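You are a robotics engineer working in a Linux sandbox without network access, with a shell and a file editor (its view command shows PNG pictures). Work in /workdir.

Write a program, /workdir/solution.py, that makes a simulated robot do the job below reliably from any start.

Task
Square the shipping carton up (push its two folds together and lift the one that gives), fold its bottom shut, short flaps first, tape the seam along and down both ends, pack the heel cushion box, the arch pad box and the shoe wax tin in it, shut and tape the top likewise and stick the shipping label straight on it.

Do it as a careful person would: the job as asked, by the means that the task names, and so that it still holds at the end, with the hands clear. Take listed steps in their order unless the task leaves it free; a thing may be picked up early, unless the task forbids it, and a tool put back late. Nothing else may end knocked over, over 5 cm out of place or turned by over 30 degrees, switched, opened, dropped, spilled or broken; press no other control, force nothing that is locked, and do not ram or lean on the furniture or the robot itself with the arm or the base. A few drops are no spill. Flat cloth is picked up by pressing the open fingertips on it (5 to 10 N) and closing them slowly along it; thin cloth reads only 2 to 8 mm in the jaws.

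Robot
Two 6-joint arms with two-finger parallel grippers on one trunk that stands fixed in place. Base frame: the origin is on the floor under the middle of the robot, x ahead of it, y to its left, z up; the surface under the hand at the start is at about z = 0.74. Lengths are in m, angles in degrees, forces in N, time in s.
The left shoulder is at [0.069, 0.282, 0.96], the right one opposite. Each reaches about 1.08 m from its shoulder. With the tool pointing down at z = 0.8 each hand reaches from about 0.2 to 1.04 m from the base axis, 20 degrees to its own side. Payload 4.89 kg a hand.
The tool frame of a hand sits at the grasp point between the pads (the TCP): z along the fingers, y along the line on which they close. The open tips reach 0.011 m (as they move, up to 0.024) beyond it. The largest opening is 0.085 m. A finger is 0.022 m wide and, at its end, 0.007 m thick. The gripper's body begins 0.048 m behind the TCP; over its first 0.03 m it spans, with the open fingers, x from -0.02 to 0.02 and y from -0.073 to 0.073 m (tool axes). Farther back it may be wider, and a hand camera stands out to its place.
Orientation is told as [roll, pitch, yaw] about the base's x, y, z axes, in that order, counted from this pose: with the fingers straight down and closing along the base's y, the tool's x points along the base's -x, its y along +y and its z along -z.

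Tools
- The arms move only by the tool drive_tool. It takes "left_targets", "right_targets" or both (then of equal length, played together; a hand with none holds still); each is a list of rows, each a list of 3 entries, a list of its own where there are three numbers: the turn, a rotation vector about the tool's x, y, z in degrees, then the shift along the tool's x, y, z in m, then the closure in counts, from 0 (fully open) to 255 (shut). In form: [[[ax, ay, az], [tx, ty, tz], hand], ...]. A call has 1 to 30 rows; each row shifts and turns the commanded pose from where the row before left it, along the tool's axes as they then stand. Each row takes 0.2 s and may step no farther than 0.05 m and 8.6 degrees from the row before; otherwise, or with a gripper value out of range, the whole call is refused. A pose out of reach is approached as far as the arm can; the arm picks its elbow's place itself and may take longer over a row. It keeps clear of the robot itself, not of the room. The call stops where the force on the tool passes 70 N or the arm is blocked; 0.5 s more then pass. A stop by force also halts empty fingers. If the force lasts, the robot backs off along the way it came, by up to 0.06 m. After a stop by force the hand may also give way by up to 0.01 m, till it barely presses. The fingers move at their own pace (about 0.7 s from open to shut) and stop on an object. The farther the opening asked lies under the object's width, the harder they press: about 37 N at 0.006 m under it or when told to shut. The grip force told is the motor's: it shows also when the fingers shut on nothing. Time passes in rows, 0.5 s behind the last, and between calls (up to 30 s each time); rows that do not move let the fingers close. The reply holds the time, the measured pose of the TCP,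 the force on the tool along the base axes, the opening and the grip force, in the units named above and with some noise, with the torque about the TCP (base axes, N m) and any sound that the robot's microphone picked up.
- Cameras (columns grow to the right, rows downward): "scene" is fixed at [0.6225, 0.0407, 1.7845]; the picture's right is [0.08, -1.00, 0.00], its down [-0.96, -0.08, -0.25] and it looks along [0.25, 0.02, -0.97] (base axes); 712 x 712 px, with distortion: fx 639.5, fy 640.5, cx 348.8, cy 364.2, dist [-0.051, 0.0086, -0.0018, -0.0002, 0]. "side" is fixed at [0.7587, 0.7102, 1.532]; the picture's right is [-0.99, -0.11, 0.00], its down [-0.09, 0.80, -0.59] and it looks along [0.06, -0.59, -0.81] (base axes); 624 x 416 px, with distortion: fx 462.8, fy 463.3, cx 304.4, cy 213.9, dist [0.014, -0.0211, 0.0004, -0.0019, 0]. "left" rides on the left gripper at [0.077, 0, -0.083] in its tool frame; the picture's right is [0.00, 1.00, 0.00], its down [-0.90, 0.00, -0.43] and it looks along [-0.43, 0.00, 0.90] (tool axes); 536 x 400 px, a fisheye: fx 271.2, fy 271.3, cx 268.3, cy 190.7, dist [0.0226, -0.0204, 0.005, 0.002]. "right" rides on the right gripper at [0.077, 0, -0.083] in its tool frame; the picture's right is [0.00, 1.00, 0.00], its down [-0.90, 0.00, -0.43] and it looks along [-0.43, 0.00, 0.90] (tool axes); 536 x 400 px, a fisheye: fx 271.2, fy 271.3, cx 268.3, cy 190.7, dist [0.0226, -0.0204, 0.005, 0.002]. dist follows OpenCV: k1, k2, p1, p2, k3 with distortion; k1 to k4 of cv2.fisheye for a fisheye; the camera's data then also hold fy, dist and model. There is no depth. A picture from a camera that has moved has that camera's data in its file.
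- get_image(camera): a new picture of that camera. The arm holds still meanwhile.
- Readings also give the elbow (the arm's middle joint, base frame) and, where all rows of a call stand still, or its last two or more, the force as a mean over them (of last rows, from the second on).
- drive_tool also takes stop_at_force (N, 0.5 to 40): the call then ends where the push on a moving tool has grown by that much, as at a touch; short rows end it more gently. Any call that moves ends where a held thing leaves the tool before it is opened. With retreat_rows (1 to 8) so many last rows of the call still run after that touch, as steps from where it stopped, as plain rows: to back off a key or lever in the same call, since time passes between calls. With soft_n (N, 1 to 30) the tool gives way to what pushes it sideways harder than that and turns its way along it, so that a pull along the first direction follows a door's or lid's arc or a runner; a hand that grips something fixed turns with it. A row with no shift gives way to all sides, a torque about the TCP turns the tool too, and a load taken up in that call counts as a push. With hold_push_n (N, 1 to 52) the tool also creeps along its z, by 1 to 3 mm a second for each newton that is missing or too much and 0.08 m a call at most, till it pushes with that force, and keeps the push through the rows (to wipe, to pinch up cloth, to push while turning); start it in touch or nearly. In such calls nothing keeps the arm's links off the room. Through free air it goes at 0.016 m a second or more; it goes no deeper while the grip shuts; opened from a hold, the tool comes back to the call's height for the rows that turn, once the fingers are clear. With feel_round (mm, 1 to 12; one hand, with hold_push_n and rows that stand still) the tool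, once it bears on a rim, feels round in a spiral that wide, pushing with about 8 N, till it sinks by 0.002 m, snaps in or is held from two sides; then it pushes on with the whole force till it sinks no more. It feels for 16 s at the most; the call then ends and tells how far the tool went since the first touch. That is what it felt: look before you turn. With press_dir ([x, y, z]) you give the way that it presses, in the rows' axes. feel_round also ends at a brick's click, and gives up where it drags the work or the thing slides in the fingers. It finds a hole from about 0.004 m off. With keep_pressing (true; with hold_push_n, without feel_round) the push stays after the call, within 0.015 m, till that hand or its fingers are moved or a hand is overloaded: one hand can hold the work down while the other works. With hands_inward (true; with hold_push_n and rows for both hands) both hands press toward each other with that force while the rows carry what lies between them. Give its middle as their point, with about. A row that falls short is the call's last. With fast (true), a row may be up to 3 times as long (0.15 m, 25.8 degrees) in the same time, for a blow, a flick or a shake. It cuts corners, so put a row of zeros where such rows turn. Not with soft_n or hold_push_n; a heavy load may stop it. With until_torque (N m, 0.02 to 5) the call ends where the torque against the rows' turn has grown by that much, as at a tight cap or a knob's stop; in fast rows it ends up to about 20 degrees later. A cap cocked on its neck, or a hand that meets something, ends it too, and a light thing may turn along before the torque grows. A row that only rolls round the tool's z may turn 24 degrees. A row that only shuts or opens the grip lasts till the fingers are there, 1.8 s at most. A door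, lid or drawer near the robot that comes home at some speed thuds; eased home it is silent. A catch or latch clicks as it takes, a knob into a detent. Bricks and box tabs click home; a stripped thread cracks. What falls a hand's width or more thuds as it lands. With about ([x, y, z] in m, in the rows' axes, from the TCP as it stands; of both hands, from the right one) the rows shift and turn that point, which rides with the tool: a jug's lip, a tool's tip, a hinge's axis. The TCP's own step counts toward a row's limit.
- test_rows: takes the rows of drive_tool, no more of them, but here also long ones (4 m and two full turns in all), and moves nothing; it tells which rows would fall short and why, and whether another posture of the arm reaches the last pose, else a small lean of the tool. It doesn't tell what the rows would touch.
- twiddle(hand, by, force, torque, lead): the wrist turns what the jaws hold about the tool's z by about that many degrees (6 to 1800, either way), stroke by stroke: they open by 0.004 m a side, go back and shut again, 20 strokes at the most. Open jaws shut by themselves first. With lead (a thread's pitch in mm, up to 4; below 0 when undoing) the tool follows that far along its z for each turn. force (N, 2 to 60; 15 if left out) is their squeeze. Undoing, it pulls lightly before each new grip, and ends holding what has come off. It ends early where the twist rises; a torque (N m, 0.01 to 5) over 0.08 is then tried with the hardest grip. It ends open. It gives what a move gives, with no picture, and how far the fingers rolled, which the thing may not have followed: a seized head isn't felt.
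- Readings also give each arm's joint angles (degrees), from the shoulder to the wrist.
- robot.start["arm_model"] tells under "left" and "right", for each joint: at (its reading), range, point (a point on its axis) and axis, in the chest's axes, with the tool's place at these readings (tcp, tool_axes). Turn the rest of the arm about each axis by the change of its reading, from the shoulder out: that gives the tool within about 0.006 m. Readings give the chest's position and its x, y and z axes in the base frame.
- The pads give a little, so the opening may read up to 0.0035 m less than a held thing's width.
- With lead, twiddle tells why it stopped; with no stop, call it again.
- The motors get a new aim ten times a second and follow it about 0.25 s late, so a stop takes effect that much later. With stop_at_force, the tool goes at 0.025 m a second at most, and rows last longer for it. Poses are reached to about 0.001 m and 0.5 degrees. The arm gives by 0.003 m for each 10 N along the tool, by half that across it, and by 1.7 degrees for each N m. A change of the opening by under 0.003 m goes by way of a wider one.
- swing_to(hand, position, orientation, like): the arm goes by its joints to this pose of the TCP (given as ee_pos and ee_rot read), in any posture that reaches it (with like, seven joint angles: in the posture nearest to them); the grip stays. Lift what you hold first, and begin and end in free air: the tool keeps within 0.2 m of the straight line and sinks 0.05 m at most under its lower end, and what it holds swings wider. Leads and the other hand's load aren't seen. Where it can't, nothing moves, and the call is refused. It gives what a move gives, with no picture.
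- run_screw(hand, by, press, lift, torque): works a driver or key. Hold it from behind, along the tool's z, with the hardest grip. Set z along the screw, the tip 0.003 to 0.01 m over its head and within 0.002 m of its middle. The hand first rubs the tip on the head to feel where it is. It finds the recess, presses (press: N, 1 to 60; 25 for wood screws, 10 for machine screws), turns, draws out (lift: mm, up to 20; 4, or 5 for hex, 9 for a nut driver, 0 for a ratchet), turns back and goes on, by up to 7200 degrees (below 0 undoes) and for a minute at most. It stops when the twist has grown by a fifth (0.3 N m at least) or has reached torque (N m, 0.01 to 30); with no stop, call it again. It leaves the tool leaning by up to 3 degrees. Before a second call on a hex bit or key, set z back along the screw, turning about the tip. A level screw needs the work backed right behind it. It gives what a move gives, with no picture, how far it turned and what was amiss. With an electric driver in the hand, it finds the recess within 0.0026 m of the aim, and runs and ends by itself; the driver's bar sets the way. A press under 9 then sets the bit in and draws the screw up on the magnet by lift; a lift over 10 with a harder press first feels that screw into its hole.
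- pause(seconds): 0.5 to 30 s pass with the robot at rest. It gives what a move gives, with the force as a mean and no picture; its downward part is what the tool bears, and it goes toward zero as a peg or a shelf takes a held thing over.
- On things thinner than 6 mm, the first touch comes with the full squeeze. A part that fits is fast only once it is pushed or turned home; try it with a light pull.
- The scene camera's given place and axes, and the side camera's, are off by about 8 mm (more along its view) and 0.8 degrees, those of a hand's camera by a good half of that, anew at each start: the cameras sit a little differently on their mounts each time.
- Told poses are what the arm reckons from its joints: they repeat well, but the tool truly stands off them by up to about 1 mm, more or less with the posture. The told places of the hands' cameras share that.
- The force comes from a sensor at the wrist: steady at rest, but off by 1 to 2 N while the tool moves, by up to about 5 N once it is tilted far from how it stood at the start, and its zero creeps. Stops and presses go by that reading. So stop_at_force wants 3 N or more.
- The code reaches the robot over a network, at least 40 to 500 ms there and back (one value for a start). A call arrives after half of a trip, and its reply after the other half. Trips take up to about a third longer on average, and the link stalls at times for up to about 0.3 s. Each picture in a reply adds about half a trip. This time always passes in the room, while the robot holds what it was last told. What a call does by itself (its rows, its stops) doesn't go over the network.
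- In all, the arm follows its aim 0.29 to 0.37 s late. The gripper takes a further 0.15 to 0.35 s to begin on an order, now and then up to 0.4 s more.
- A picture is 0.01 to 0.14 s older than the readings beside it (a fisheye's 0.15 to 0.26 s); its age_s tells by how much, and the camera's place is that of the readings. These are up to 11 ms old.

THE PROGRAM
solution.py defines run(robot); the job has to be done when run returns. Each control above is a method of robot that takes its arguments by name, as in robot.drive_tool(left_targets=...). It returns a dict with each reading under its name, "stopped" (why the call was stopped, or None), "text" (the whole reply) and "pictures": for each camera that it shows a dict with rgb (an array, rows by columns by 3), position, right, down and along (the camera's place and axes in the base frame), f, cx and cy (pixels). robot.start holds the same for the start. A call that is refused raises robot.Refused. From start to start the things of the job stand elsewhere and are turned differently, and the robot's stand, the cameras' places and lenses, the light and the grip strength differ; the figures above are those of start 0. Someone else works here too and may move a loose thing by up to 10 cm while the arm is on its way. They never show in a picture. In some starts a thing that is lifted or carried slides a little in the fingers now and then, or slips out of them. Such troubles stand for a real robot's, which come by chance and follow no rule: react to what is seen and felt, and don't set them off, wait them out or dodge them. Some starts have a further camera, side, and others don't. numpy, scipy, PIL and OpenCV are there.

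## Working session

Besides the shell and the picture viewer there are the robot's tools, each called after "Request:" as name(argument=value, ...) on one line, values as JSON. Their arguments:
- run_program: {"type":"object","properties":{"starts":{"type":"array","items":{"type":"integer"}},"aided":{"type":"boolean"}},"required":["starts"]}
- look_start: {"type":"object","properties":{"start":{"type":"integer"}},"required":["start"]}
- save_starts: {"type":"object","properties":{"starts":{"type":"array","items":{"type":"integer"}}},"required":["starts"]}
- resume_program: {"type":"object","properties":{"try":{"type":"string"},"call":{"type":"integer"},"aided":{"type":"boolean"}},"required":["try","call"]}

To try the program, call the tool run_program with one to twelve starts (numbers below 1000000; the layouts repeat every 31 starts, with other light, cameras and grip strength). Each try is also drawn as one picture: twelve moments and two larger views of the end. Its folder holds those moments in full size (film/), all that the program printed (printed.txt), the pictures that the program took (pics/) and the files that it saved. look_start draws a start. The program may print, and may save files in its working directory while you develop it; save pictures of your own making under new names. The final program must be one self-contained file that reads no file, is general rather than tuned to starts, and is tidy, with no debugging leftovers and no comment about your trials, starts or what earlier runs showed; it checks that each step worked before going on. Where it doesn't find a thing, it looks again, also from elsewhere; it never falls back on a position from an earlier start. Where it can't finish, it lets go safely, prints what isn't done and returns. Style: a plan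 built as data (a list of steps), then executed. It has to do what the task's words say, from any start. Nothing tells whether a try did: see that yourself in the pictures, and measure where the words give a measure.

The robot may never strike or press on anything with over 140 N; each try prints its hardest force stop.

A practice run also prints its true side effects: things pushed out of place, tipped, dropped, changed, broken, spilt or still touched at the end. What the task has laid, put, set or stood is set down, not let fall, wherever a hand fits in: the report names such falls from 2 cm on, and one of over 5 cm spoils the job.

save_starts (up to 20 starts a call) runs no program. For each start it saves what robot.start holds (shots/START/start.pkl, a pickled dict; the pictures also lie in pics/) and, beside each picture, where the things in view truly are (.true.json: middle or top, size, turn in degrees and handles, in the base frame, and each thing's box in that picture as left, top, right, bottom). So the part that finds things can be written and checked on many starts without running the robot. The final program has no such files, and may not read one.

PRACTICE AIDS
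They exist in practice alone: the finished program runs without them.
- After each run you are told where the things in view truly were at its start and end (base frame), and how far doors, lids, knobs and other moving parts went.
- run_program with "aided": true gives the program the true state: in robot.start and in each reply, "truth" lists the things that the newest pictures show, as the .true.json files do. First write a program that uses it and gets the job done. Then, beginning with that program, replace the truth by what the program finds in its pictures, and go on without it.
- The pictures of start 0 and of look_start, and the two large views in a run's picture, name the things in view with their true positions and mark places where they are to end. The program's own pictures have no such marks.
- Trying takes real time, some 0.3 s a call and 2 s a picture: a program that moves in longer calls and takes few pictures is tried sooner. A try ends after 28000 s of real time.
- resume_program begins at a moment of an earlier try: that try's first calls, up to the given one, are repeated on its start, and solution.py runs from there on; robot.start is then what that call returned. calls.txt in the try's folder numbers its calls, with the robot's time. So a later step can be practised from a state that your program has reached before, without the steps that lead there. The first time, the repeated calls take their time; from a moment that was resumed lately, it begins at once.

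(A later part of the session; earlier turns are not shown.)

```bash
cd /workdir; cat dev/job.py
```

```text
# -------------------------------------------------------------- hand poses

WORK_X, WORK_YAW = 0.735, 50
ACROSS = yawed(-90) @ DOWN
GUN_GRASP = Pose(vec(-0.173, 0.035, 0), frame(vec(sind(10), 0, -cosd(10)), X), 0.0)
GUN_BALLS = np.vstack([balls_along((0, 0, -0.016), (0, 0, 0.016), 0.011),
                       balls_along((-0.16, 0.035, 0), (-0.28, 0.035, 0), 0.016),
                       *(balls_along((-0.025, 0.02, k), (-0.06, 0.04, k), 0.016) for k in (-0.012, 0.012)),
                       np.c_[block(ROLL, (0.08, 0.08, 0.034), form=ROUND)[:, ::2].reshape(-1, 3), np.full(30, 0.014)]])

# The right wall's angle as the carton opens, the right hand's lean and the push of both hands in N.
OPENING_ARC = ((18, -5, 25), (25, -5, 20), (35, -5, 16), (50, -10, 11), (65, -15, 7))
BESIDE_FOLDS, LEAST_OPENING, AJAR, PAST_SQUARE = (0, -5, -7), 11, 17, 131

# Spots along a fold, from its middle, and the most that the room at each of them counts for.
FOLD_SPOTS = ((0, 0.018), (0.012, 0.007), (-0.012, 0.007), (0.024, 0.006), (-0.024, 0.006))

# The roller's way: along the seam and over the top face in mm, and the gun's steepness.
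TAPE_UP_WALL = ((-117, -31, 100), (-117, -20, 100))
TAPE_ONTO_TOP = ((-117, -5, 100), (-124, 2, 99), (-124, 9, 97), (-117, 14, 93), (-107, 15, 88), (-105, 7, 85), (-80, 6, 83))
TAPE_FIRST_HALF = ((-50, 6, 80), (-20, 6, 75))
TAPE_SECOND_HALF = ((30, 5, 55), (80, 4.5, 34), (95, 5, 8), (110, 4.5, 2))
TAPE_ROUND_EDGE = ((117, 11, 0), (127, 7, 0), (130, -2, 0), (122, -7, 0), (122, -14, 0))
TAPE_START, TAPE_END, TAPE_BASE = (-122, -44, 100), (122, -42, 0), 0.0012

# The label's pinched end as it is laid: angle and distance from its far edge, and the hand's pitch.
LABEL_ARC = ((55, 0.135, 30), (51, 0.12, 30), (45, 0.119, 28), (32, 0.12, 28), (20, 0.121, 28), (12, 0.121, 28),
             (7, 0.119, 28))
LABEL_PINCH, LABEL_EDGE = 0.016, vec(-LABEL_LENGTH / 2, 0.038, TAPE_BASE)
LABEL_PEEL = (0, 0.01), (0.001, 0.02), (0.005, 0.04), (0.012, 0.06), (0.02, 0.09), (0.02, 0.13)


def touch_pose(point, normal, R, o=0.0):
    """The fingertips just touch the plane through a point, from the side that its normal faces."""
    return Pose.tip(point + normal * (0.011 * abs(R[:, 0] @ normal) + (0.007 + o / 2) * abs(R[:, 1] @ normal)), R, o)


def leaning(lean, camera):
    """Axes of a hand that points down, its wrist leaning toward a level vector by its length in degrees."""
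    angle = np.linalg.norm(lean)
    return frame(-Z * cosd(angle) - lean * (sind(angle) / max(angle, 1e-9)), camera)


def flap_pose(hinge, out, angle, radius, R, o=0.0, away=0.0):
    """The fingertips on the outside of a flap that is folded inward by an angle."""
    along, normal = Z * cosd(angle) - out * sind(angle), out * cosd(angle) + Z * sind(angle)
    return touch_pose(hinge + along * radius + normal * (BOARD + away), normal, R, o)


def wall_pose(hand, splay, pitch, flip, raised, away):
    """Both fingertips against an end wall, as seen from the middle of the carton."""
    out = Y * SIDE[hand]
    R = frame(vec(cosd(pitch), 0, -sind(pitch)) * cosd(splay) - out * sind(splay), out * flip)
    return Pose.tip(out * (HALF_LENGTH + away) + R[:, 0] * flip * 0.011 + raised, R, 0.05)


def fold_poses(angle, lean, push, pitch=0):
    """The hands at the two folds of the lying carton, as seen from the middle of its lowest wall."""
    R = rot(X, lean) @ rot(Y, -pitch) @ ACROSS
    fold = vec(0, -LENGTH / 2 - WIDTH * cosd(angle), BOARD + WIDTH * sind(angle))
    overlap = 0.006 * (angle > 0) + 0.026 * sind(pitch)
    return {'left': Pose.tip(vec(0, LENGTH / 2 + 0.013 - push * SIDE_GIVE, 0.0015), ACROSS, 0.052),
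            'right': Pose.tip(fold - R[:, 0] * (0.013 - push * SIDE_GIVE) + R[:, 2] * overlap, R, 0.052)}


def bending_pose(angle, lean, pitch, away=0.0):
    """The right fingertips against the right wall of the lying carton."""
    along, out = vec(0, -cosd(angle), sind(angle)), vec(0, -sind(angle), -cosd(angle))
    R = rot(X, lean * ramp(angle, 90, 125)) @ rot(Y, -pitch) @ ACROSS
    tip = along * WIDTH - Y * 0.014 - Z * 0.02 if angle < 90 else along * 0.16 + out * 0.003 - R[:, 0] * 0.011
    return Pose.tip(vec(0, -LENGTH / 2 - away, 0.003) + tip, R)


def squaring_balls():
    """The room that squaring takes: the right wall with the hand beside it, and the left wall as it leans out."""
    hand = bending_pose(AJAR, 0, 15, 0.008)
    walls = [balls_along(vec(x, y, 0), vec(x, y - WIDTH * cosd(angle), WIDTH * sind(angle)), 0.002)
             for y, angle in ((-LENGTH / 2, AJAR), (LENGTH / 2 - BOARD, PAST_SQUARE)) for x in np.arange(-0.14, 0.145, 0.01)]
    return np.vstack(walls + [moved_balls(hand_balls(0), hand.p, hand.R)])


def roller_pose(along, up, steepness):
    """The hand that holds the gun's roller at a place given in mm, as seen from the middle of the seam."""
    nose = -vec(cosd(steepness), 0, sind(steepness))
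    return GUN_GRASP.placed(vec(along / 1000, 0, up / 1000 + TAPE_BASE), np.column_stack([nose, np.cross(Y, nose), Y]))


def pinch_pose(point, ahead, pitch, o=0.0):
    """One finger under a sheet and one over it."""
    return Pose.tip(point, frame(ahead * cosd(pitch) - Z * sind(pitch), np.cross(ahead, Z))).opened(o)


def laying_pose(angle, distance, pitch):
    """The hand that lays the label, as seen from the middle of the seam."""
    return pinch_pose(LABEL_EDGE + vec(cosd(angle), 0, sind(angle)) * distance, -X, pitch)


def at(origin, Q, station):
    return {hand: pose.placed(origin, Q) for hand, pose in station.items()}


# --------------------------------------------------------------------- job

class Job:
    """The steps of the job. Each one looks, acts, and checks what it did."""

    def __init__(self, robot):
        self.rig = Rig(robot)
        self.bench = Bench(self.rig)
        self.carton = self.bench.carton
        self.held = dict.fromkeys(HANDS)
        self.homes = {}

    def survey(self):
        self.bench.survey()

    def room_at(self, balls, place):
        moved = moved_balls(balls, vec(place[0], place[1], TABLE), yawed(place[2]))
        return self.rig.room_gap(moved, ('bench', 'carton'))

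    # ---- squaring up

    def spot_at_fold(self, hand, place):
        """The room that a hand finds beside a fold of the flat carton, and how far from the fold's middle."""
        pose = fold_poses(*BESIDE_FOLDS)[hand]
        balls = moved_balls(hand_balls(pose.o), pose.p + Y * WIDTH / 2, pose.R)
        balls = balls[balls[:, 2] < 0.12]
        return max((min(self.room_at(balls + (along, 0, 0, 0), place), most), along) for along, most in FOLD_SPOTS)

    def sliding_way(self):
        """Places through which the flat carton slides to where the hands have room at its folds; none if they have."""
        start = self.carton.place[:3]
        corners = block(Z * 0.004, (2 * (LONG_HINGE + FLAP), LENGTH + WIDTH + BOARD, 0))[0]
        rim = np.vstack([balls_along(a, b, 0.002) for a, b in zip(corners, np.roll(corners, 1, 0))])

        def room(place):
            gap = self.room_at(rim, place)
            return gap if gap < 0 else min(gap, *(self.spot_at_fold(hand, place)[0] for hand in HANDS))

        def merit(place):
            return room(place) - 0.05 * abs(place[0] - 0.75) - 0.0002 * abs(place[2]) - 0.02 * abs(place[1] - 0.04)

        if 0.735 < start[0] < 0.81 and abs(start[2]) < 10 and room(start) > 0.008:
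            return []
        goal = vec(*max(product(np.arange(0.75, 0.812, 0.015), start[1] + np.arange(-0.1, 0.1, 0.004), (-7, 0, 7)), key=merit))
        nudges = np.array(list(product((0, -0.004, 0.004, -0.008, 0.008), (0, -0.004, 0.004, -0.008, 0.008), [0])))
        way = [start]
        for left in range(max(4, int(abs(goal[2] - start[2]) / 3)) + 2, 1, -1):
            ahead = way[-1] + (goal - way[-1]) / left
            way.append(ahead + max(nudges, key=lambda n: min(self.room_at(rim, ahead + n), 0.008) - 0.1 * np.abs(n).sum()))
        return way[1:] + [goal]

    def make_room(self):
        """Slides the flat carton, under the fingertips, to where both folds can be reached."""
        rig, carton, way = self.rig, self.carton, self.sliding_way()

        def press(place, height, spots):
            return at(vec(place[0], place[1], TABLE + height), yawed(place[2]),
                      {h: Pose.tip(vec(-spots[1], spots[0] * SIDE[h], 0), ACROSS, 0.052) for h in HANDS})

        if not way or carton.shear > LEAST_OPENING:
            return
        spots = rig.choose([(0.15, 0), (0.15, 0.05), (0.15, 0.09), (0.12, 0.09), (0.1, 0.1)],
                           lambda spots: [press(place, 0.1, spots) for place in (carton.place, way[-1])])
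        self.bench.approach(carton, press(carton.place, 0.1, spots))
        way = self.sliding_way() or way[-1:]
        rig.move(press(carton.place, 0.025, spots))
        rig.move(*(press(place, 0.004, spots) for place in (carton.place, carton.place, *way)), step=0.01, turn=3)
        rig.move(press(way[-1], 0.02, spots), press(way[-1], 0.1, spots))
        carton.place[:3] = way[-1]
        self.bench.find(carton)
        require(not self.sliding_way() or carton.is_near(way[-1], 0.008, 3), 'the carton did not slide along')

    def open_up(self):
        """Pushes the two folds together and lifts the one that gives."""
        rig, carton = self.rig, self.carton
        along = {hand: self.spot_at_fold(hand, carton.place)[1] for hand in HANDS}

        def folds(angle, lean, push, pitch=0, shift=0.0, up=0.0):
            poses = fold_poses(angle, lean, push, pitch)
            return at(carton.front(), carton.axes(), {h: poses[h] + vec(along[h], -shift, up) for h in HANDS})

        def room_to_square(shift):
            balls = moved_balls(squaring_balls() - (0, shift, 0, 0), carton.front(), carton.axes())
            return min(rig.room_gap(balls, ['carton', 'bench', 'order board']), 0.01)

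        def arc(pitch, shift):
            return [folds(*way, pitch * ramp(way[0], 18, 50), shift * ramp(way[0], 25, 50)) for way in OPENING_ARC]

        def gives(push):
            rig.move(folds(10, -5, push), step=0.005, dwell=3)
            rig.move(*arc(pitch, shift)[:3], step=0.012)
            return (rig.force('left') - rig.force('right')) @ carton.axes()[:, 1] / 2 < 26

        if carton.shear > LEAST_OPENING:
            return
        self.bench.approach(carton, folds(*BESIDE_FOLDS, up=0.11))
        shifts = max(np.linspace(0, 0.02, 5), key=room_to_square), 0.025
        pitch, shift = rig.choose(product((0, 10, 20, 30), shifts), lambda option: arc(*option)[2:],
                                  ['carton', 'bench', 'order board', *self.bench.goods], 0.01)
        require(rig.move(folds(*BESIDE_FOLDS), stop_at_force=8), 'something is in the way')
        lifted = folds(0, -5, 11)
        lifted['right'] += carton.axes() @ vec(0, 0.001, 0.03)
        carton.opened = True
        rig.move(folds(0, -5, 10), lifted, step=0.007)
        if not any(gives(push) for push in (32, 45)):
            rig.move(lifted, folds(0, -5, 10), folds(*BESIDE_FOLDS), step=0.012)
            raise Failure('neither fold gives')
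        rig.move(*arc(pitch, shift)[3:], step=0.012)
        rig.pause(3)
        rig.move(folds(50, -10, 0, pitch, shift), folds(35, -5, -5, pitch, shift), folds(22, 0, -8, pitch, shift, 0.03), step=0.02)
        carton.place[:2] -= shift * carton.axes()[:2, 1]
        carton.place = carton.sheared(AJAR)
        self.bench.find(carton)
        require(carton.shear > LEAST_OPENING, 'the carton did not open')

    def set_square(self):
        """Holds the carton by a flap and bends its walls past square, so that they spring back to it."""
        rig, carton = self.rig, self.carton
        R = rot(Y, -55) @ DOWN

        def pin(back, up):
            return at(carton.front(), carton.axes(), {'left': touch_pose(vec(-0.124 - back, -0.026, BOARD + up), Z, R)})

        def bend(angle, slant, away=0.0, up=0.0):
            return at(carton.front() + Z * up, carton.axes(), {'right': bending_pose(angle, *slant, away)})

        start = carton.shear
        slant = rig.choose(product((0, 15, 30), (15, 25, 35)),
                           lambda slant: [{**pin(0, 0.02), **bend(a, slant)} for a in (60, 90, 110, PAST_SQUARE)], ['carton'])
        away = rig.choose((0.008, 0.003), lambda away: [bend(start, slant, away)], ['carton'], 0.014)
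        self.bench.approach(carton, {**pin(0.06, 0.04), **bend(start, slant, away, 0.07)}, margin=0.02)
        way = {**pin(0.025, 0.01), **bend(start, slant, away, 0.03)}, {**pin(0, 0.005), **bend(start, slant, away)}
        require(rig.move(*way, step=0.03, stop_at_force=12), 'something is in the way')
        rig.move(pin(0, -0.0045), step=0.005, dwell=1)
        rig.move(*(bend(angle, slant) for angle in np.linspace(start, PAST_SQUARE, 10)), step=0.035)
        rig.pause(8)
        rig.move(*(bend(angle, slant) for angle in (120, 105, 90, 75)), bend(65, slant, 0.02), step=0.035)
        rig.move({**pin(0, 0.012), **bend(65, slant, 0.03, 0.03)}, pin(0.06, 0.04))
        carton.place = carton.sheared(80)
        self.bench.find(carton)
        require(carton.shear > 72, 'the carton does not stay square')

    # ---- turning the carton

    def work_place(self):
        """The place on the bench with the most room round the standing carton."""
        probe = np.array([[0, 0, 0.04, 0], [0.05, 0, 0.04, 0]])
        y = max(np.arange(-0.08, 0.16, 0.005),
                key=lambda y: min(self.room_at(probe, (WORK_X, y, 0)), 0.225) - 0.1 * abs(y - 0.04))
        return vec(WORK_X, y)

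    def carry(self, tipped, yaw):
        """Takes the carton between both hands and sets it down at the work place, tipped and turned."""
        rig, carton = self.rig, self.carton
        tip, goal = tipped - carton.tipped, np.r_[self.work_place(), yaw]

        def way():
            corners = all_corners(carton.shape(90, *carton.place[4:])) - Z * carton.height(90, carton.tipped)
            frames = []
            for share, lift in [(0, 0)] + [(f, 0.014) for f in np.linspace(0, 1, 13)] + [(1, -0.0015)]:
                x, y, turn = carton.place[:3] + (goal - carton.place[:3]) * share
                Q = yawed(turn) @ rot(Y, tip * share)
                frames.append((vec(x, y, TABLE + lift - (corners @ Q[2]).min()), Q))
            return frames

        def hold(frame, away, grips):
            return at(*frame, {h: wall_pose(h, *grip, away) for h, grip in grips.items()})

        def stations(grips):
            return [hold(frames[0], 0.03, grips), hold(frames[-1], 0.025, grips)] + [hold(f, 0, grips) for f in frames[::2]]

        if not tip and carton.is_near(goal, 0.035, 9):
            return
        frames, grips, raised = way(), {}, rot(Y, -tip) @ Z * 0.012 * (tipped == TOP_UP)
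        options = list(product((45, 35, 55, 28, 65), (45, 55, 35, 65, 25) if tip else (60, 75, 45, 90), (1, -1), [raised]))
        for hand in HANDS:
            grips[hand] = rig.choose(options, lambda grip: stations({**grips, hand: grip}), ['carton'])
< truncated lines 281-445 >
...    if not self.held['right']:
                self.take_gun()
            self.put_back('right')

    def tape(self):
        """Holds the long flaps shut and runs a strip up one end, along the seam and down the other end."""
        rig, carton, offset = self.rig, self.carton, np.zeros(3)

        def hold(height, o):
            return {'left': touch_pose(vec(0.06, 0, height), Z, leaning(X * 20, X), o).placed(*carton.top())}

        def steady(height, along, lean):
            return {'left': touch_pose(vec(along, -0.07, height), Z, leaning(-Y * lean, -Y)).placed(origin, Q)}

        def roller(way_point):
            return {'right': self.held['right'].carrying(roller_pose(*(way_point + offset)).placed(origin, Q))}

        def roll(way, step):
            rig.move(*(roller(way_point) for way_point in way), step=step, turn=6, dwell=2)

        def lay(way, step):
            roll(way, step)
            require(not rig.heard('snap'), 'the tape has torn')

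        def lean_on_end(force):
            """Corrects the way toward this push on the far wall; tells whether the push is nearly there."""
            excess = (rig.force('right') - idle_force) @ Q[:, 0] - force
            offset[0] += np.clip(excess * 0.4, -2.5, 2.5)
            return excess > -2.5

        self.keep_in_place()
        self.take_gun()
        self.bench.approach(carton, hold(0.11, OPEN))
        origin, Q = carton.top()
        rig.move(hold(0.06, OPEN), hold(0.004, 0.065), hold(-0.009, 0.065), step=0.014)
        carton.flaps[:] = FLAPS_SHUT
        self.bench.map_room()

        rig.travel(roller(TAPE_START - X * 25))
        self.check_hold('right')
        roll([TAPE_START - X * 12], 0.012)
        idle_force, idle_torque, reach, push = rig.force('right'), rig.torque('right'), -4.0, 0.0
        rig.sounds, shut, walls = '', rig.opening('right'), []
        while push < 6 - 1.5 * rig.heard('rip') and rig.opening('right') < shut + 0.001 - 0.0006 * rig.heard('rip'):
            reach += np.clip((5.7 - push) * 1.2, 1, 4)
            require(reach < 24, 'the roller does not meet the carton')
            roll([TAPE_START + X * reach], 0.006)
            push = (rig.torque('right') - idle_torque) @ Q[:, 1] / 0.164
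            walls += [reach - push * 1.2] * bool(push > 3)
        offset[0] = min(walls, default=reach - push * 1.2)
        lay(TAPE_UP_WALL, 0.008)
        require(rig.heard('rip'), 'the tape did not take hold')
        lay(TAPE_ONTO_TOP, 0.008)
        offset[1] = np.clip(((rig.force('right') - idle_force)[2] - 10) * 0.35, -4, 4)
        lay(TAPE_FIRST_HALF, 0.012)

        rest = [roller(way_point) for way_point in TAPE_FIRST_HALF[-1:] + TAPE_SECOND_HALF + (TAPE_END,)]
        spot = rig.choose(product((0, -0.03, 0.03), (15, 25, 35)),
                          lambda spot: [{**steady(0, *spot), **station} for station in rest], ['carton'])
        rig.move({'left': rig.aim['left'].back(0.04).opened(OPEN) + Q[:, 0] * 0.02})
        rig.travel(steady(0.03, *spot), margin=0.015)
        free_force = rig.force('left')
        rig.move(steady(-0.005, *spot), step=0.012, dwell=2)
        rig.bear_down('left', 20, free_force)

        lay(TAPE_SECOND_HALF, 0.012)
        offset[:2] = offset[0] + offset[1], 0
        lay(TAPE_ROUND_EDGE, 0.005)
        for _ in range(5):
            if lean_on_end(5.5):
                break
            lay(TAPE_ROUND_EDGE[-1:], 0.005)
        roll([TAPE_END], 0.008)
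        for steepness in (40, 48, 52, 55, 58, 61, 65, 70):
            lean_on_end(5.5 if steepness < 50 else 7)
            roll([TAPE_END + Z * steepness], 0.008)
            if rig.heard('snap'):
                break
        rig.move(roller(TAPE_END + vec(30, 0, steepness)), steady(0.05, *spot), step=0.015)

    def check_tape(self):
        """Looks for flaps that stay shut, and for the strip along the seam and on both end walls."""
        bench, carton, views = self.bench, self.carton, []
        azimuths = {'left': (140, 120, 160), 'right': (300, 285, 270)}
        spots = [(vec(along, 0, 0), Z) for along in np.linspace(-0.1, 0.1, 7)]
        spots += [(vec(end * HALF_LENGTH, 0, -depth), X * end) for end in (-1, 1) for depth in (0.012, 0.025)]

        def is_taped(spot, normal):
            origin, Q = carton.top()
            points = origin + (spot + np.outer((-0.055, -0.008, 0.008, 0.055), Y)) @ Q.T
            contrasts = [view.tape_contrast(points, Q @ normal) for view in views]
            return max((c for c in contrasts if c is not None), default=1) > 0.12

        for turn in range(3):
            self.rig.travel(bench.viewpoints(carton.top()[0], HANDS, turn, azimuths, 0.26, 0.2))
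            views = bench.shoot('scene', *HANDS) + views
            if not bench.locate(carton, views[:3]):
                views = bench.find(carton)
            bench.map_room()
            require(carton.flaps[1] > 80, 'the flaps do not stay shut')
            spots = [spot for spot in spots if not is_taped(*spot)]
            if not spots:
                carton.bottom_shut = True
                return
        raise Failure('the tape does not cover the seam')

    # ---- packing

    def pack(self, name, along, across, inset, camera, lean):
        """Sets an article on the carton's floor, at a place given from its middle; it goes in clear of the wall."""
        rig, bench, carton, article = self.rig, self.bench, self.carton, self.bench.goods[name]
        width, grasp = article.size[1], Pose(Z * 0.028, leaning(-Y * lean, Y * camera), 0.0)
        turns = range(0, 360, 15) if isinstance(article, Tin) else (90, 270)
        corners = all_corners(article.shape(article.place[3]))

        def stowed(inset=0.0, up=0.0):
            return (grasp + vec(along, across + inset, 2 * BOARD + up)).placed(carton.foot(), carton.top()[1])

        if bench.is_packed(article):
            bench.things.remove(article)
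            return bench.map_room()
        self.keep_in_place()
        grasps = sorted((grasp.placed(Z * article.place[3], yawed(turn)) for turn in turns),
                        key=lambda option: np.linalg.norm(turn_between(article.axes() @ option.R, stowed().R)))
        self.take('left', article, grasps, width, np.c_[corners, np.full(len(corners), 0.002)])
        bench.approach(carton, {'left': stowed(inset, 0.215)})
        self.check_hold('left')
        way = stowed(inset, 0.21), stowed(inset, 0.05), stowed(inset, 0.05), stowed(0, 0.048)
        lowered = rig.move(*({'left': self.held['left'].carrying(pose)} for pose in way), step=0.025, dwell=1, stop_at_force=20)
        require(lowered, 'something is in the way')
        self.set_down('left', stowed().opened(width + 0.012))
        rig.move({'left': rig.aim['left'] + Z * 0.05}, {'left': stowed(inset / 2, 0.22).opened(width + 0.012)}, step=0.035)

    # ---- labelling

    def label_poses(self):
        """The left hand looks on while the right one holds the label over the carton."""
        watch = self.bench.viewpoints(self.carton.top()[0], ['left'], 0, {'left': (60, 80, 40)}, 0.24, 0.17)
        return {**watch, 'right': laying_pose(60, 0.16, 30).placed(*self.carton.top())}

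    def peel_label(self):
        """Pinches the label's free end and peels it off the feeder."""
        rig, bench, feeder = self.rig, self.bench, self.bench.feeder

        def peel(ahead, up, o=0.0, pitch=20):
            point = vec(LABEL_PINCH - LABEL_LENGTH / 2 + ahead, 0, FEEDER_HEIGHT + 0.0005 + up)
            return {'right': pinch_pose(point, X, pitch, o).placed(feeder.foot(), feeder.axes())}

        if feeder not in bench.settled:
            self.keep_in_place()
            bench.approach(feeder, peel(-0.045, 0.002, 0.03, 27), margin=0.015)
            rig.move(peel(0, 0.002, 0.03), step=0.015)
            rig.move(peel(0, 0.006), dwell=4, may_stop=True)
            rig.move(*(peel(*way) for way in LABEL_PEEL), step=0.012)
            rig.load['right'] = balls_along((0, 0, 0.07), (0, 0, 0.1), 0.05)
            bench.settled.append(feeder)
        rig.travel(self.label_poses())
        if refine(feeder, feeder.place, bench.shoot('scene'), bench.others(feeder)).share > 0.7:
            rig.load['right'] = None
            bench.settled.remove(feeder)
            raise Failure('the label is still on the feeder')

    def lay_label(self):
        """Lays the label along one top flap, from its far edge on, and presses it down."""
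        rig, carton = self.rig, self.carton

        def press(along, height, lean):
            return {'left': touch_pose(LABEL_EDGE + vec(along, 0, height), Z, leaning(lean, -X), 0.05).placed(*carton.top())}

        def dabs(*spots):
            return [press(along, height, lean) for along in spots for height in (0.01, -0.004, -0.004, 0.01)]

        if rig.load['right'] is None:
            return
        self.bench.approach(carton, self.label_poses())
        rig.load['right'] = None
        rig.move(*({'right': laying_pose(*way).placed(*carton.top())} for way in LABEL_ARC), step=0.009)
        lean = rig.choose([vec(along, across, 0) for across in (-8, 0, 8, 16) for along in (-8, 0)],
                          lambda lean: [{**press(along, 0.03, lean), 'right': rig.aim['right']} for along in (0.023, 0.06)],
                          ['carton'], 0.012)
        rig.travel(press(0.023, 0.03, lean), margin=0.015)
        rig.move(*dabs(0.023, 0.06)[:-1], step=0.012)
        loose = rig.aim['right'].opened(0.008) + Z * 0.001
        rig.move({'right': loose}, dwell=3, may_stop=True)
        rig.move({'right': loose.back(0.04)}, {'right': loose.back(0.08) + Z * 0.03}, step=0.008)
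        rig.move(press(0.06, 0.01, lean), *dabs(0.095, 0.122), press(0.122, 0.06, lean), step=0.012)

    def check_label(self):
        bench, carton = self.bench, self.carton
        views = bench.find(carton)
        origin, Q = carton.top()
        label = Label('label', *(origin + Q[:, 1] * LABEL_EDGE[1])[:2], carton.place[2] + 90, origin[2] - TABLE + 0.001)
        require(bench.locate(label, views), 'the label is not on the carton')
        require(abs(wrap(label.place[2] - carton.place[2], 90)) < 5, 'the label is not straight')

    # ---- ending, and mending what went wrong

    def withdraw(self):
        self.rig.travel(PARKED)

    def free_hands(self):
        """Takes the hands off whatever they touch, notes what they have lost and puts back what they hold."""
        rig, bench, retreats = self.rig, self.bench, {}
        rig.pause()
        for hand, held in self.held.items():
            if held and not self.is_holding(hand):
                pose, place = self.homes[held.thing]
                held.thing.elsewhere = [held.thing.place]
                held.thing.place = np.r_[place[:2] + (rig.aim[hand].p - pose.p)[:2], place[2:]]
                self.held[hand] = rig.load[hand] = None
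                bench.things.append(held.thing)
                bench.missing.append(held.thing)
            if rig.room_gap(rig.body(hand), ['back']) < 0.02:
                aim = rig.aim[hand] if rig.load[hand] is not None else rig.aim[hand].opened(max(rig.aim[hand].o, 0.01))
                retreats[hand] = max(aim.back(0.04) + Z * 0.02, aim + Z * 0.05, key=lambda pose: min(slack(joints(hand, pose)), 0))
        if retreats:
            rig.move(retreats, step=0.015, may_stop=True)
        for hand in HANDS:
            if self.held[hand]:
                self.put_back(hand)

    def recover(self):
        """After a step has failed, frees the hands and looks anew, from other sides."""
        bench = self.bench
        bench.side += 1
        self.free_hands()
        if bench.surveyed:
            for thing in dict.fromkeys(bench.missing + [self.carton]):
                bench.find(thing)
                bench.missing = [other for other in bench.missing if other is not thing]

    def let_go(self):
        """Sets down, right where it is, whatever could not be put back."""
        rig = self.rig
        for hand in HANDS:
            if rig.load[hand] is not None:
                rig.move({hand: rig.aim[hand] + Z * (TABLE - rig.aim[hand].p[2])}, stop_at_force=4)
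                rig.load[hand] = None
                rig.grip(**{hand: OPEN})
                rig.move({hand: rig.aim[hand] + Z * 0.1}, may_stop=True)


# A step that fails is tried again, after going back by so many steps.
Step = namedtuple('Step', 'title action arguments back tries', defaults=((), 0, 6))

PLAN = [
    Step('find the things on the bench', Job.survey),
    Step('make room at the folds of the carton', Job.make_room),
    Step('push the folds together and lift one', Job.open_up, back=1),
    Step('set the carton square', Job.set_square),
    Step('stand it bottom up', Job.carry, (BOTTOM_UP, 0)),
    Step('turn its bottom seam to the gun', Job.carry, (BOTTOM_UP, WORK_YAW)),
    Step('fold the short bottom flaps', Job.fold_short_flaps, (125,)),
    Step('fold the long bottom flaps', Job.fold_long_flaps),
    Step('tape the bottom', Job.tape),
    Step('put the gun back', Job.return_gun),
    Step('check the bottom tape', Job.check_tape, back=2, tries=4),
    Step('lay the carton on its side', Job.carry, (TURNED, 0)),
    Step('stand it top up', Job.carry, (TOP_UP, 0)),
    Step('turn its top seam to the gun', Job.carry, (TOP_UP, WORK_YAW)),
    Step('pack the heel cushion box', Job.pack, ('heel cushion box', 0.036, -0.033, 0.009, 1, 3)),
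    Step('pack the arch pad box', Job.pack, ('arch pad box', -0.036, -0.022, 0, 1, 4)),
    Step('pack the shoe wax tin', Job.pack, ('shoe wax tin', 0.036, 0.057, -0.012, -1, 12)),
    Step('fold the short top flaps', Job.fold_short_flaps, (120,)),
    Step('fold the long top flaps', Job.fold_long_flaps),
    Step('tape the top', Job.tape),
    Step('put the gun back', Job.return_gun),
    Step('check the top tape', Job.check_tape, back=2, tries=4),
    Step('peel the label off the feeder', Job.peel_label),
    Step('stick the label on', Job.lay_label),
    Step('check the label', Job.check_label, tries=2),
    Step('take the hands away', Job.withdraw),
]


def run(robot):
    job, troubles = Job(robot), (Failure, ValueError, robot.Refused)
    number, failures, upset = 0, Counter(), False
    while number < len(PLAN):
        step = PLAN[number]
        try:
            if upset:
                job.recover()
                upset = False
            step.action(job, *step.arguments)
            number += 1
        except troubles as trouble:
            print('Trouble while trying to %s: %s.' % (step.title, trouble))
            failures[number] += 1
            if failures[number] >= step.tries:
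                break
            number, upset = number - step.back * (not upset), True
    else:
        print('The carton is packed, taped and labelled.')
        return
    for action in (job.free_hands, job.let_go, job.withdraw):
        with suppress(*troubles):
            action()
    print('Not done: %s.' % '; '.join(step.title for step in PLAN[number:]))
```

```bash
cd /workdir; sed -n 278,448p dev/job.py
```

```text
        options = list(product((45, 35, 55, 28, 65), (45, 55, 35, 65, 25) if tip else (60, 75, 45, 90), (1, -1), [raised]))
        for hand in HANDS:
            grips[hand] = rig.choose(options, lambda grip: stations({**grips, hand: grip}), ['carton'])
        self.bench.approach(carton, hold(frames[0], 0.03, grips))
        frames = way()
        rig.move(hold(frames[0], -0.005, grips), step=0.01, dwell=1)
        carton.elsewhere = [carton.place]
        carton.place = np.r_[goal, carton.shear if carton.bottom_shut else 90, FLAPS_OPEN if tip else carton.flaps, tipped]
        rig.move(*(hold(frame, -0.005, grips) for frame in frames[1:-1]), dwell=1)
        rig.move(hold(frames[-1], -0.005, grips), hold(frames[-1], 0.025, grips), step=0.007)
        views = self.bench.find(carton)
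        require(carton.tipped == tipped and carton.is_near(goal, 0.035, 9), 'the carton did not go along')
        if tipped == BOTTOM_UP and carton.flaps.max() < 20:
            self.bench.calibrate(views)

    def keep_in_place(self):
        """Brings the carton back if it has left the work place."""
        self.carry(self.carton.tipped, WORK_YAW)

    # ---- flaps

    def fold_short_flaps(self, angle):
        """Bends both short flaps past flat, so that they stay down."""
        rig, carton = self.rig, self.carton

        def flap(hand, pitch, angle, away=0.0):
            origin, Q = carton.top()
            out = Q[:, 0] * SIDE[hand]
            return flap_pose(origin + out * LENGTH / 2 + Z * (SHORT_HINGE - HALF_HEIGHT), out, angle, 0.06,
                             rot(Y, -pitch) @ leaning(out * 15, out), away=away)

        def flaps(angle, away=0.0):
            return {hand: flap(hand, pitch, angle, away) for hand, pitch in pitches.items()}

        self.keep_in_place()
        pitches = {h: rig.choose((15, 22, 30), lambda pitch: [{h: flap(h, pitch, a, 0.025)} for a in (0, 40, 80)], ['carton'])
                   for h in HANDS}
        self.bench.approach(carton, flaps(0, 0.025))
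        rig.move(flaps(0), *(flaps(a) for a in np.linspace(15, 95, 7)))
        rig.move(flaps((95 + angle) / 2), flaps(angle), stop_at_force=15)
        rig.pause(4)
        rig.move(*(flaps(a) for a in np.linspace(100, 40, 5)), flaps(30, 0.03))
        carton.flaps[:] = SHORT_FOLDED
        self.bench.find(carton)
        require(carton.flaps[0] > 45, 'the short flaps do not stay down')

    def fold_long_flaps(self):
        """Holds the short flaps down and folds the long ones over them."""
        rig, carton = self.rig, self.carton

        def press(height):
            R = leaning(Y * (1 + 12 * ramp(height, 0.03, 0.11)), -Y)
            return {'left': touch_pose(vec(0, -0.04 + 0.02 * ramp(height, 0.03, 0.11), height), Z, R, OPEN).placed(*carton.top())}

        def flap(hand, angle, away=0.0, lean=None):
            out, radius = -Y * SIDE[hand], {'left': 0.08, 'right': 0.084}[hand]
            R = leaning(leans[hand] if lean is None else lean, out)
            pose = flap_pose(out * WIDTH / 2 - Z * 0.001, out, angle, radius - (radius - 0.055) * angle / 90, R, 0.05, away)
            return {hand: pose.placed(*carton.top())}

        if carton.flaps[1] > 35:
            return
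        self.keep_in_place()
        leans = {'right': Y * 22, 'left': rig.choose([vec(along, -15, 0) for along in (0, 10, 20, 30)],
                                                     lambda lean: [flap('left', a, 0.02, lean) for a in (0, 45, 90)], ['carton'])}
        self.bench.approach(carton, {**press(0.11), **flap('right', 0, 0.025)})
        rig.move(press(0.03), press(-0.028), step=0.025, dwell=1)
        rig.move(*(flap('right', a) for a in (0, 8, 16, 25, 35, 45, 60, 75, 90)), flap('right', 90, -0.004))
        rig.move(press(0.125))
        rig.travel(flap('left', 0, 0.02))
        rig.move(*(flap('left', a) for a in np.linspace(0, 92, 9)))
        rig.pause(4)
        rig.move(*({**flap('left', a, away), **flap('right', a, away)} for a, away in ((70, 0), (50, 0), (35, 0.03))))
        carton.flaps[:] = LONG_FOLDED
        self.bench.find(carton)
        require(carton.flaps[1] > 35, 'the long flaps do not stay down')

    # ---- taking and setting down

    def take(self, hand, thing, grasps, width, balls):
        """Picks a thing up by one of its grasps; where reach is short, the hand leans and the thing tilts into it."""
        rig, bench = self.rig, self.bench
        openings = (max(width + 0.02, min(width + 0.033, 0.07)), width + 0.015, width + 0.01, width + 0.007)

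        def reach(opening, roll, grasp):
            pose = grasp.placed(thing.foot(), thing.axes())
            return Pose(pose.p, pose.R @ rot(X, roll), opening)

        opening, roll, grasp = rig.choose(product(openings, (0, -5, 5, -10, 10), grasps),
                                          lambda option: [{hand: reach(*option).back(d)} for d in (0, 0.08)],
                                          [thing.name, 'order board', 'bench'], 0.004)
        bench.approach(thing, {hand: reach(opening, roll, grasp).back(0.08) - thing.sidestep()})
        pose = reach(opening, roll, grasp)
        rig.move({hand: pose.back(0.04) - thing.sidestep()}, step=0.02)
        if rig.move({hand: pose - thing.sidestep()}, {hand: pose}, stop_at_force=15):
            rig.grip(**{hand: 0.0})
        if abs(rig.opening(hand) - width) > 0.007:
            rig.grip(**{hand: opening})
            bench.missing.append(thing)
            raise Failure('the %s is not in the fingers' % thing.name)
        self.held[hand] = Held(thing, grasp, balls)
        self.homes.setdefault(thing, (pose, thing.place))
        rig.load[hand] = self.held[hand].load()
        bench.things.remove(thing)
        bench.map_room()
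        rig.move({hand: rig.aim[hand] + Z * 0.015}, {hand: rig.aim[hand] + vec(-0.01, 0, 0.07)}, step=0.025)
        self.check_hold(hand)

    def is_holding(self, hand):
        return self.rig.opening(hand) > 0.006

    def feel_hold(self, hand):
        require(self.is_holding(hand), 'the %s has slipped out of the fingers' % self.held[hand].name)

    def see_hold(self, hand):
        """Sees how the thing sits in the hand."""
        held, views = self.held[hand], self.bench.shoot(hand)
        self.feel_hold(hand)
        held.pose = self.rig.measured(hand)
        fit = refine(held, held.place, views)
        if fit.share < 0.7:
            fit = best_fit(fit, [refine(held, place, views) for place in held.other_shapes()], 0.1)
        if fit.share > 0.5:
            held.place = fit.place
        self.rig.load[hand] = held.load()

    def check_hold(self, hand):
        self.see_hold(hand)
        held = self.held[hand]
        require(np.abs(held.place[:3]).max() < 0.013 and abs(held.place[3]) < held.thing.most_turn,
                'the %s has slid in the fingers' % held.name)

    def set_down(self, hand, pose):
        """Lowers the held thing from over its place until it stands, and opens the fingers as the pose says."""
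        rig, held = self.rig, self.held[hand]
        shut = held.carrying(pose).opened(0.0)
        self.feel_hold(hand)
        for force in (3.5, 6):
            touched = not rig.move({hand: shut - Z * 0.025}, step=0.004, stop_at_force=force)
            self.feel_hold(hand)
            require(touched, 'the %s finds nothing to stand on' % held.name)
            if rig.aim[hand].p[2] < shut.p[2] + 0.005:
                break
        self.held[hand] = rig.load[hand] = None
        del self.homes[held.thing]
        rig.grip(**{hand: pose.o})

    def put_back(self, hand):
        """Sets the held thing down where it was first taken from."""
        rig, held = self.rig, self.held[hand]
        pose, place = self.homes[held.thing]
        rig.travel({OTHER[hand]: PARKED[OTHER[hand]], hand: held.carrying(pose.opened(0.0) + vec(-0.01, 0, 0.11))})
        self.see_hold(hand)
        rig.move(*({hand: held.carrying(pose.opened(0.0) + Z * up)} for up in (0.1, 0.02)), step=0.025, stop_at_force=12)
        self.set_down(hand, pose)
        held.thing.place = place
        self.bench.things.append(held.thing)
        self.bench.map_room()
        rig.move(*({hand: rig.aim[hand].back(distance) - held.thing.sidestep()} for distance in (0, 0.08)))

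    # ---- taping

    def take_gun(self):
        self.take('right', self.bench.gun, [GUN_GRASP + Z * GUN_HEIGHT], 0.022, GUN_BALLS + (0, 0, GUN_HEIGHT, 0))

    def return_gun(self):
        if self.bench.gun in self.homes:
            if not self.held['right']:
                self.take_gun()
            self.put_back('right')
```

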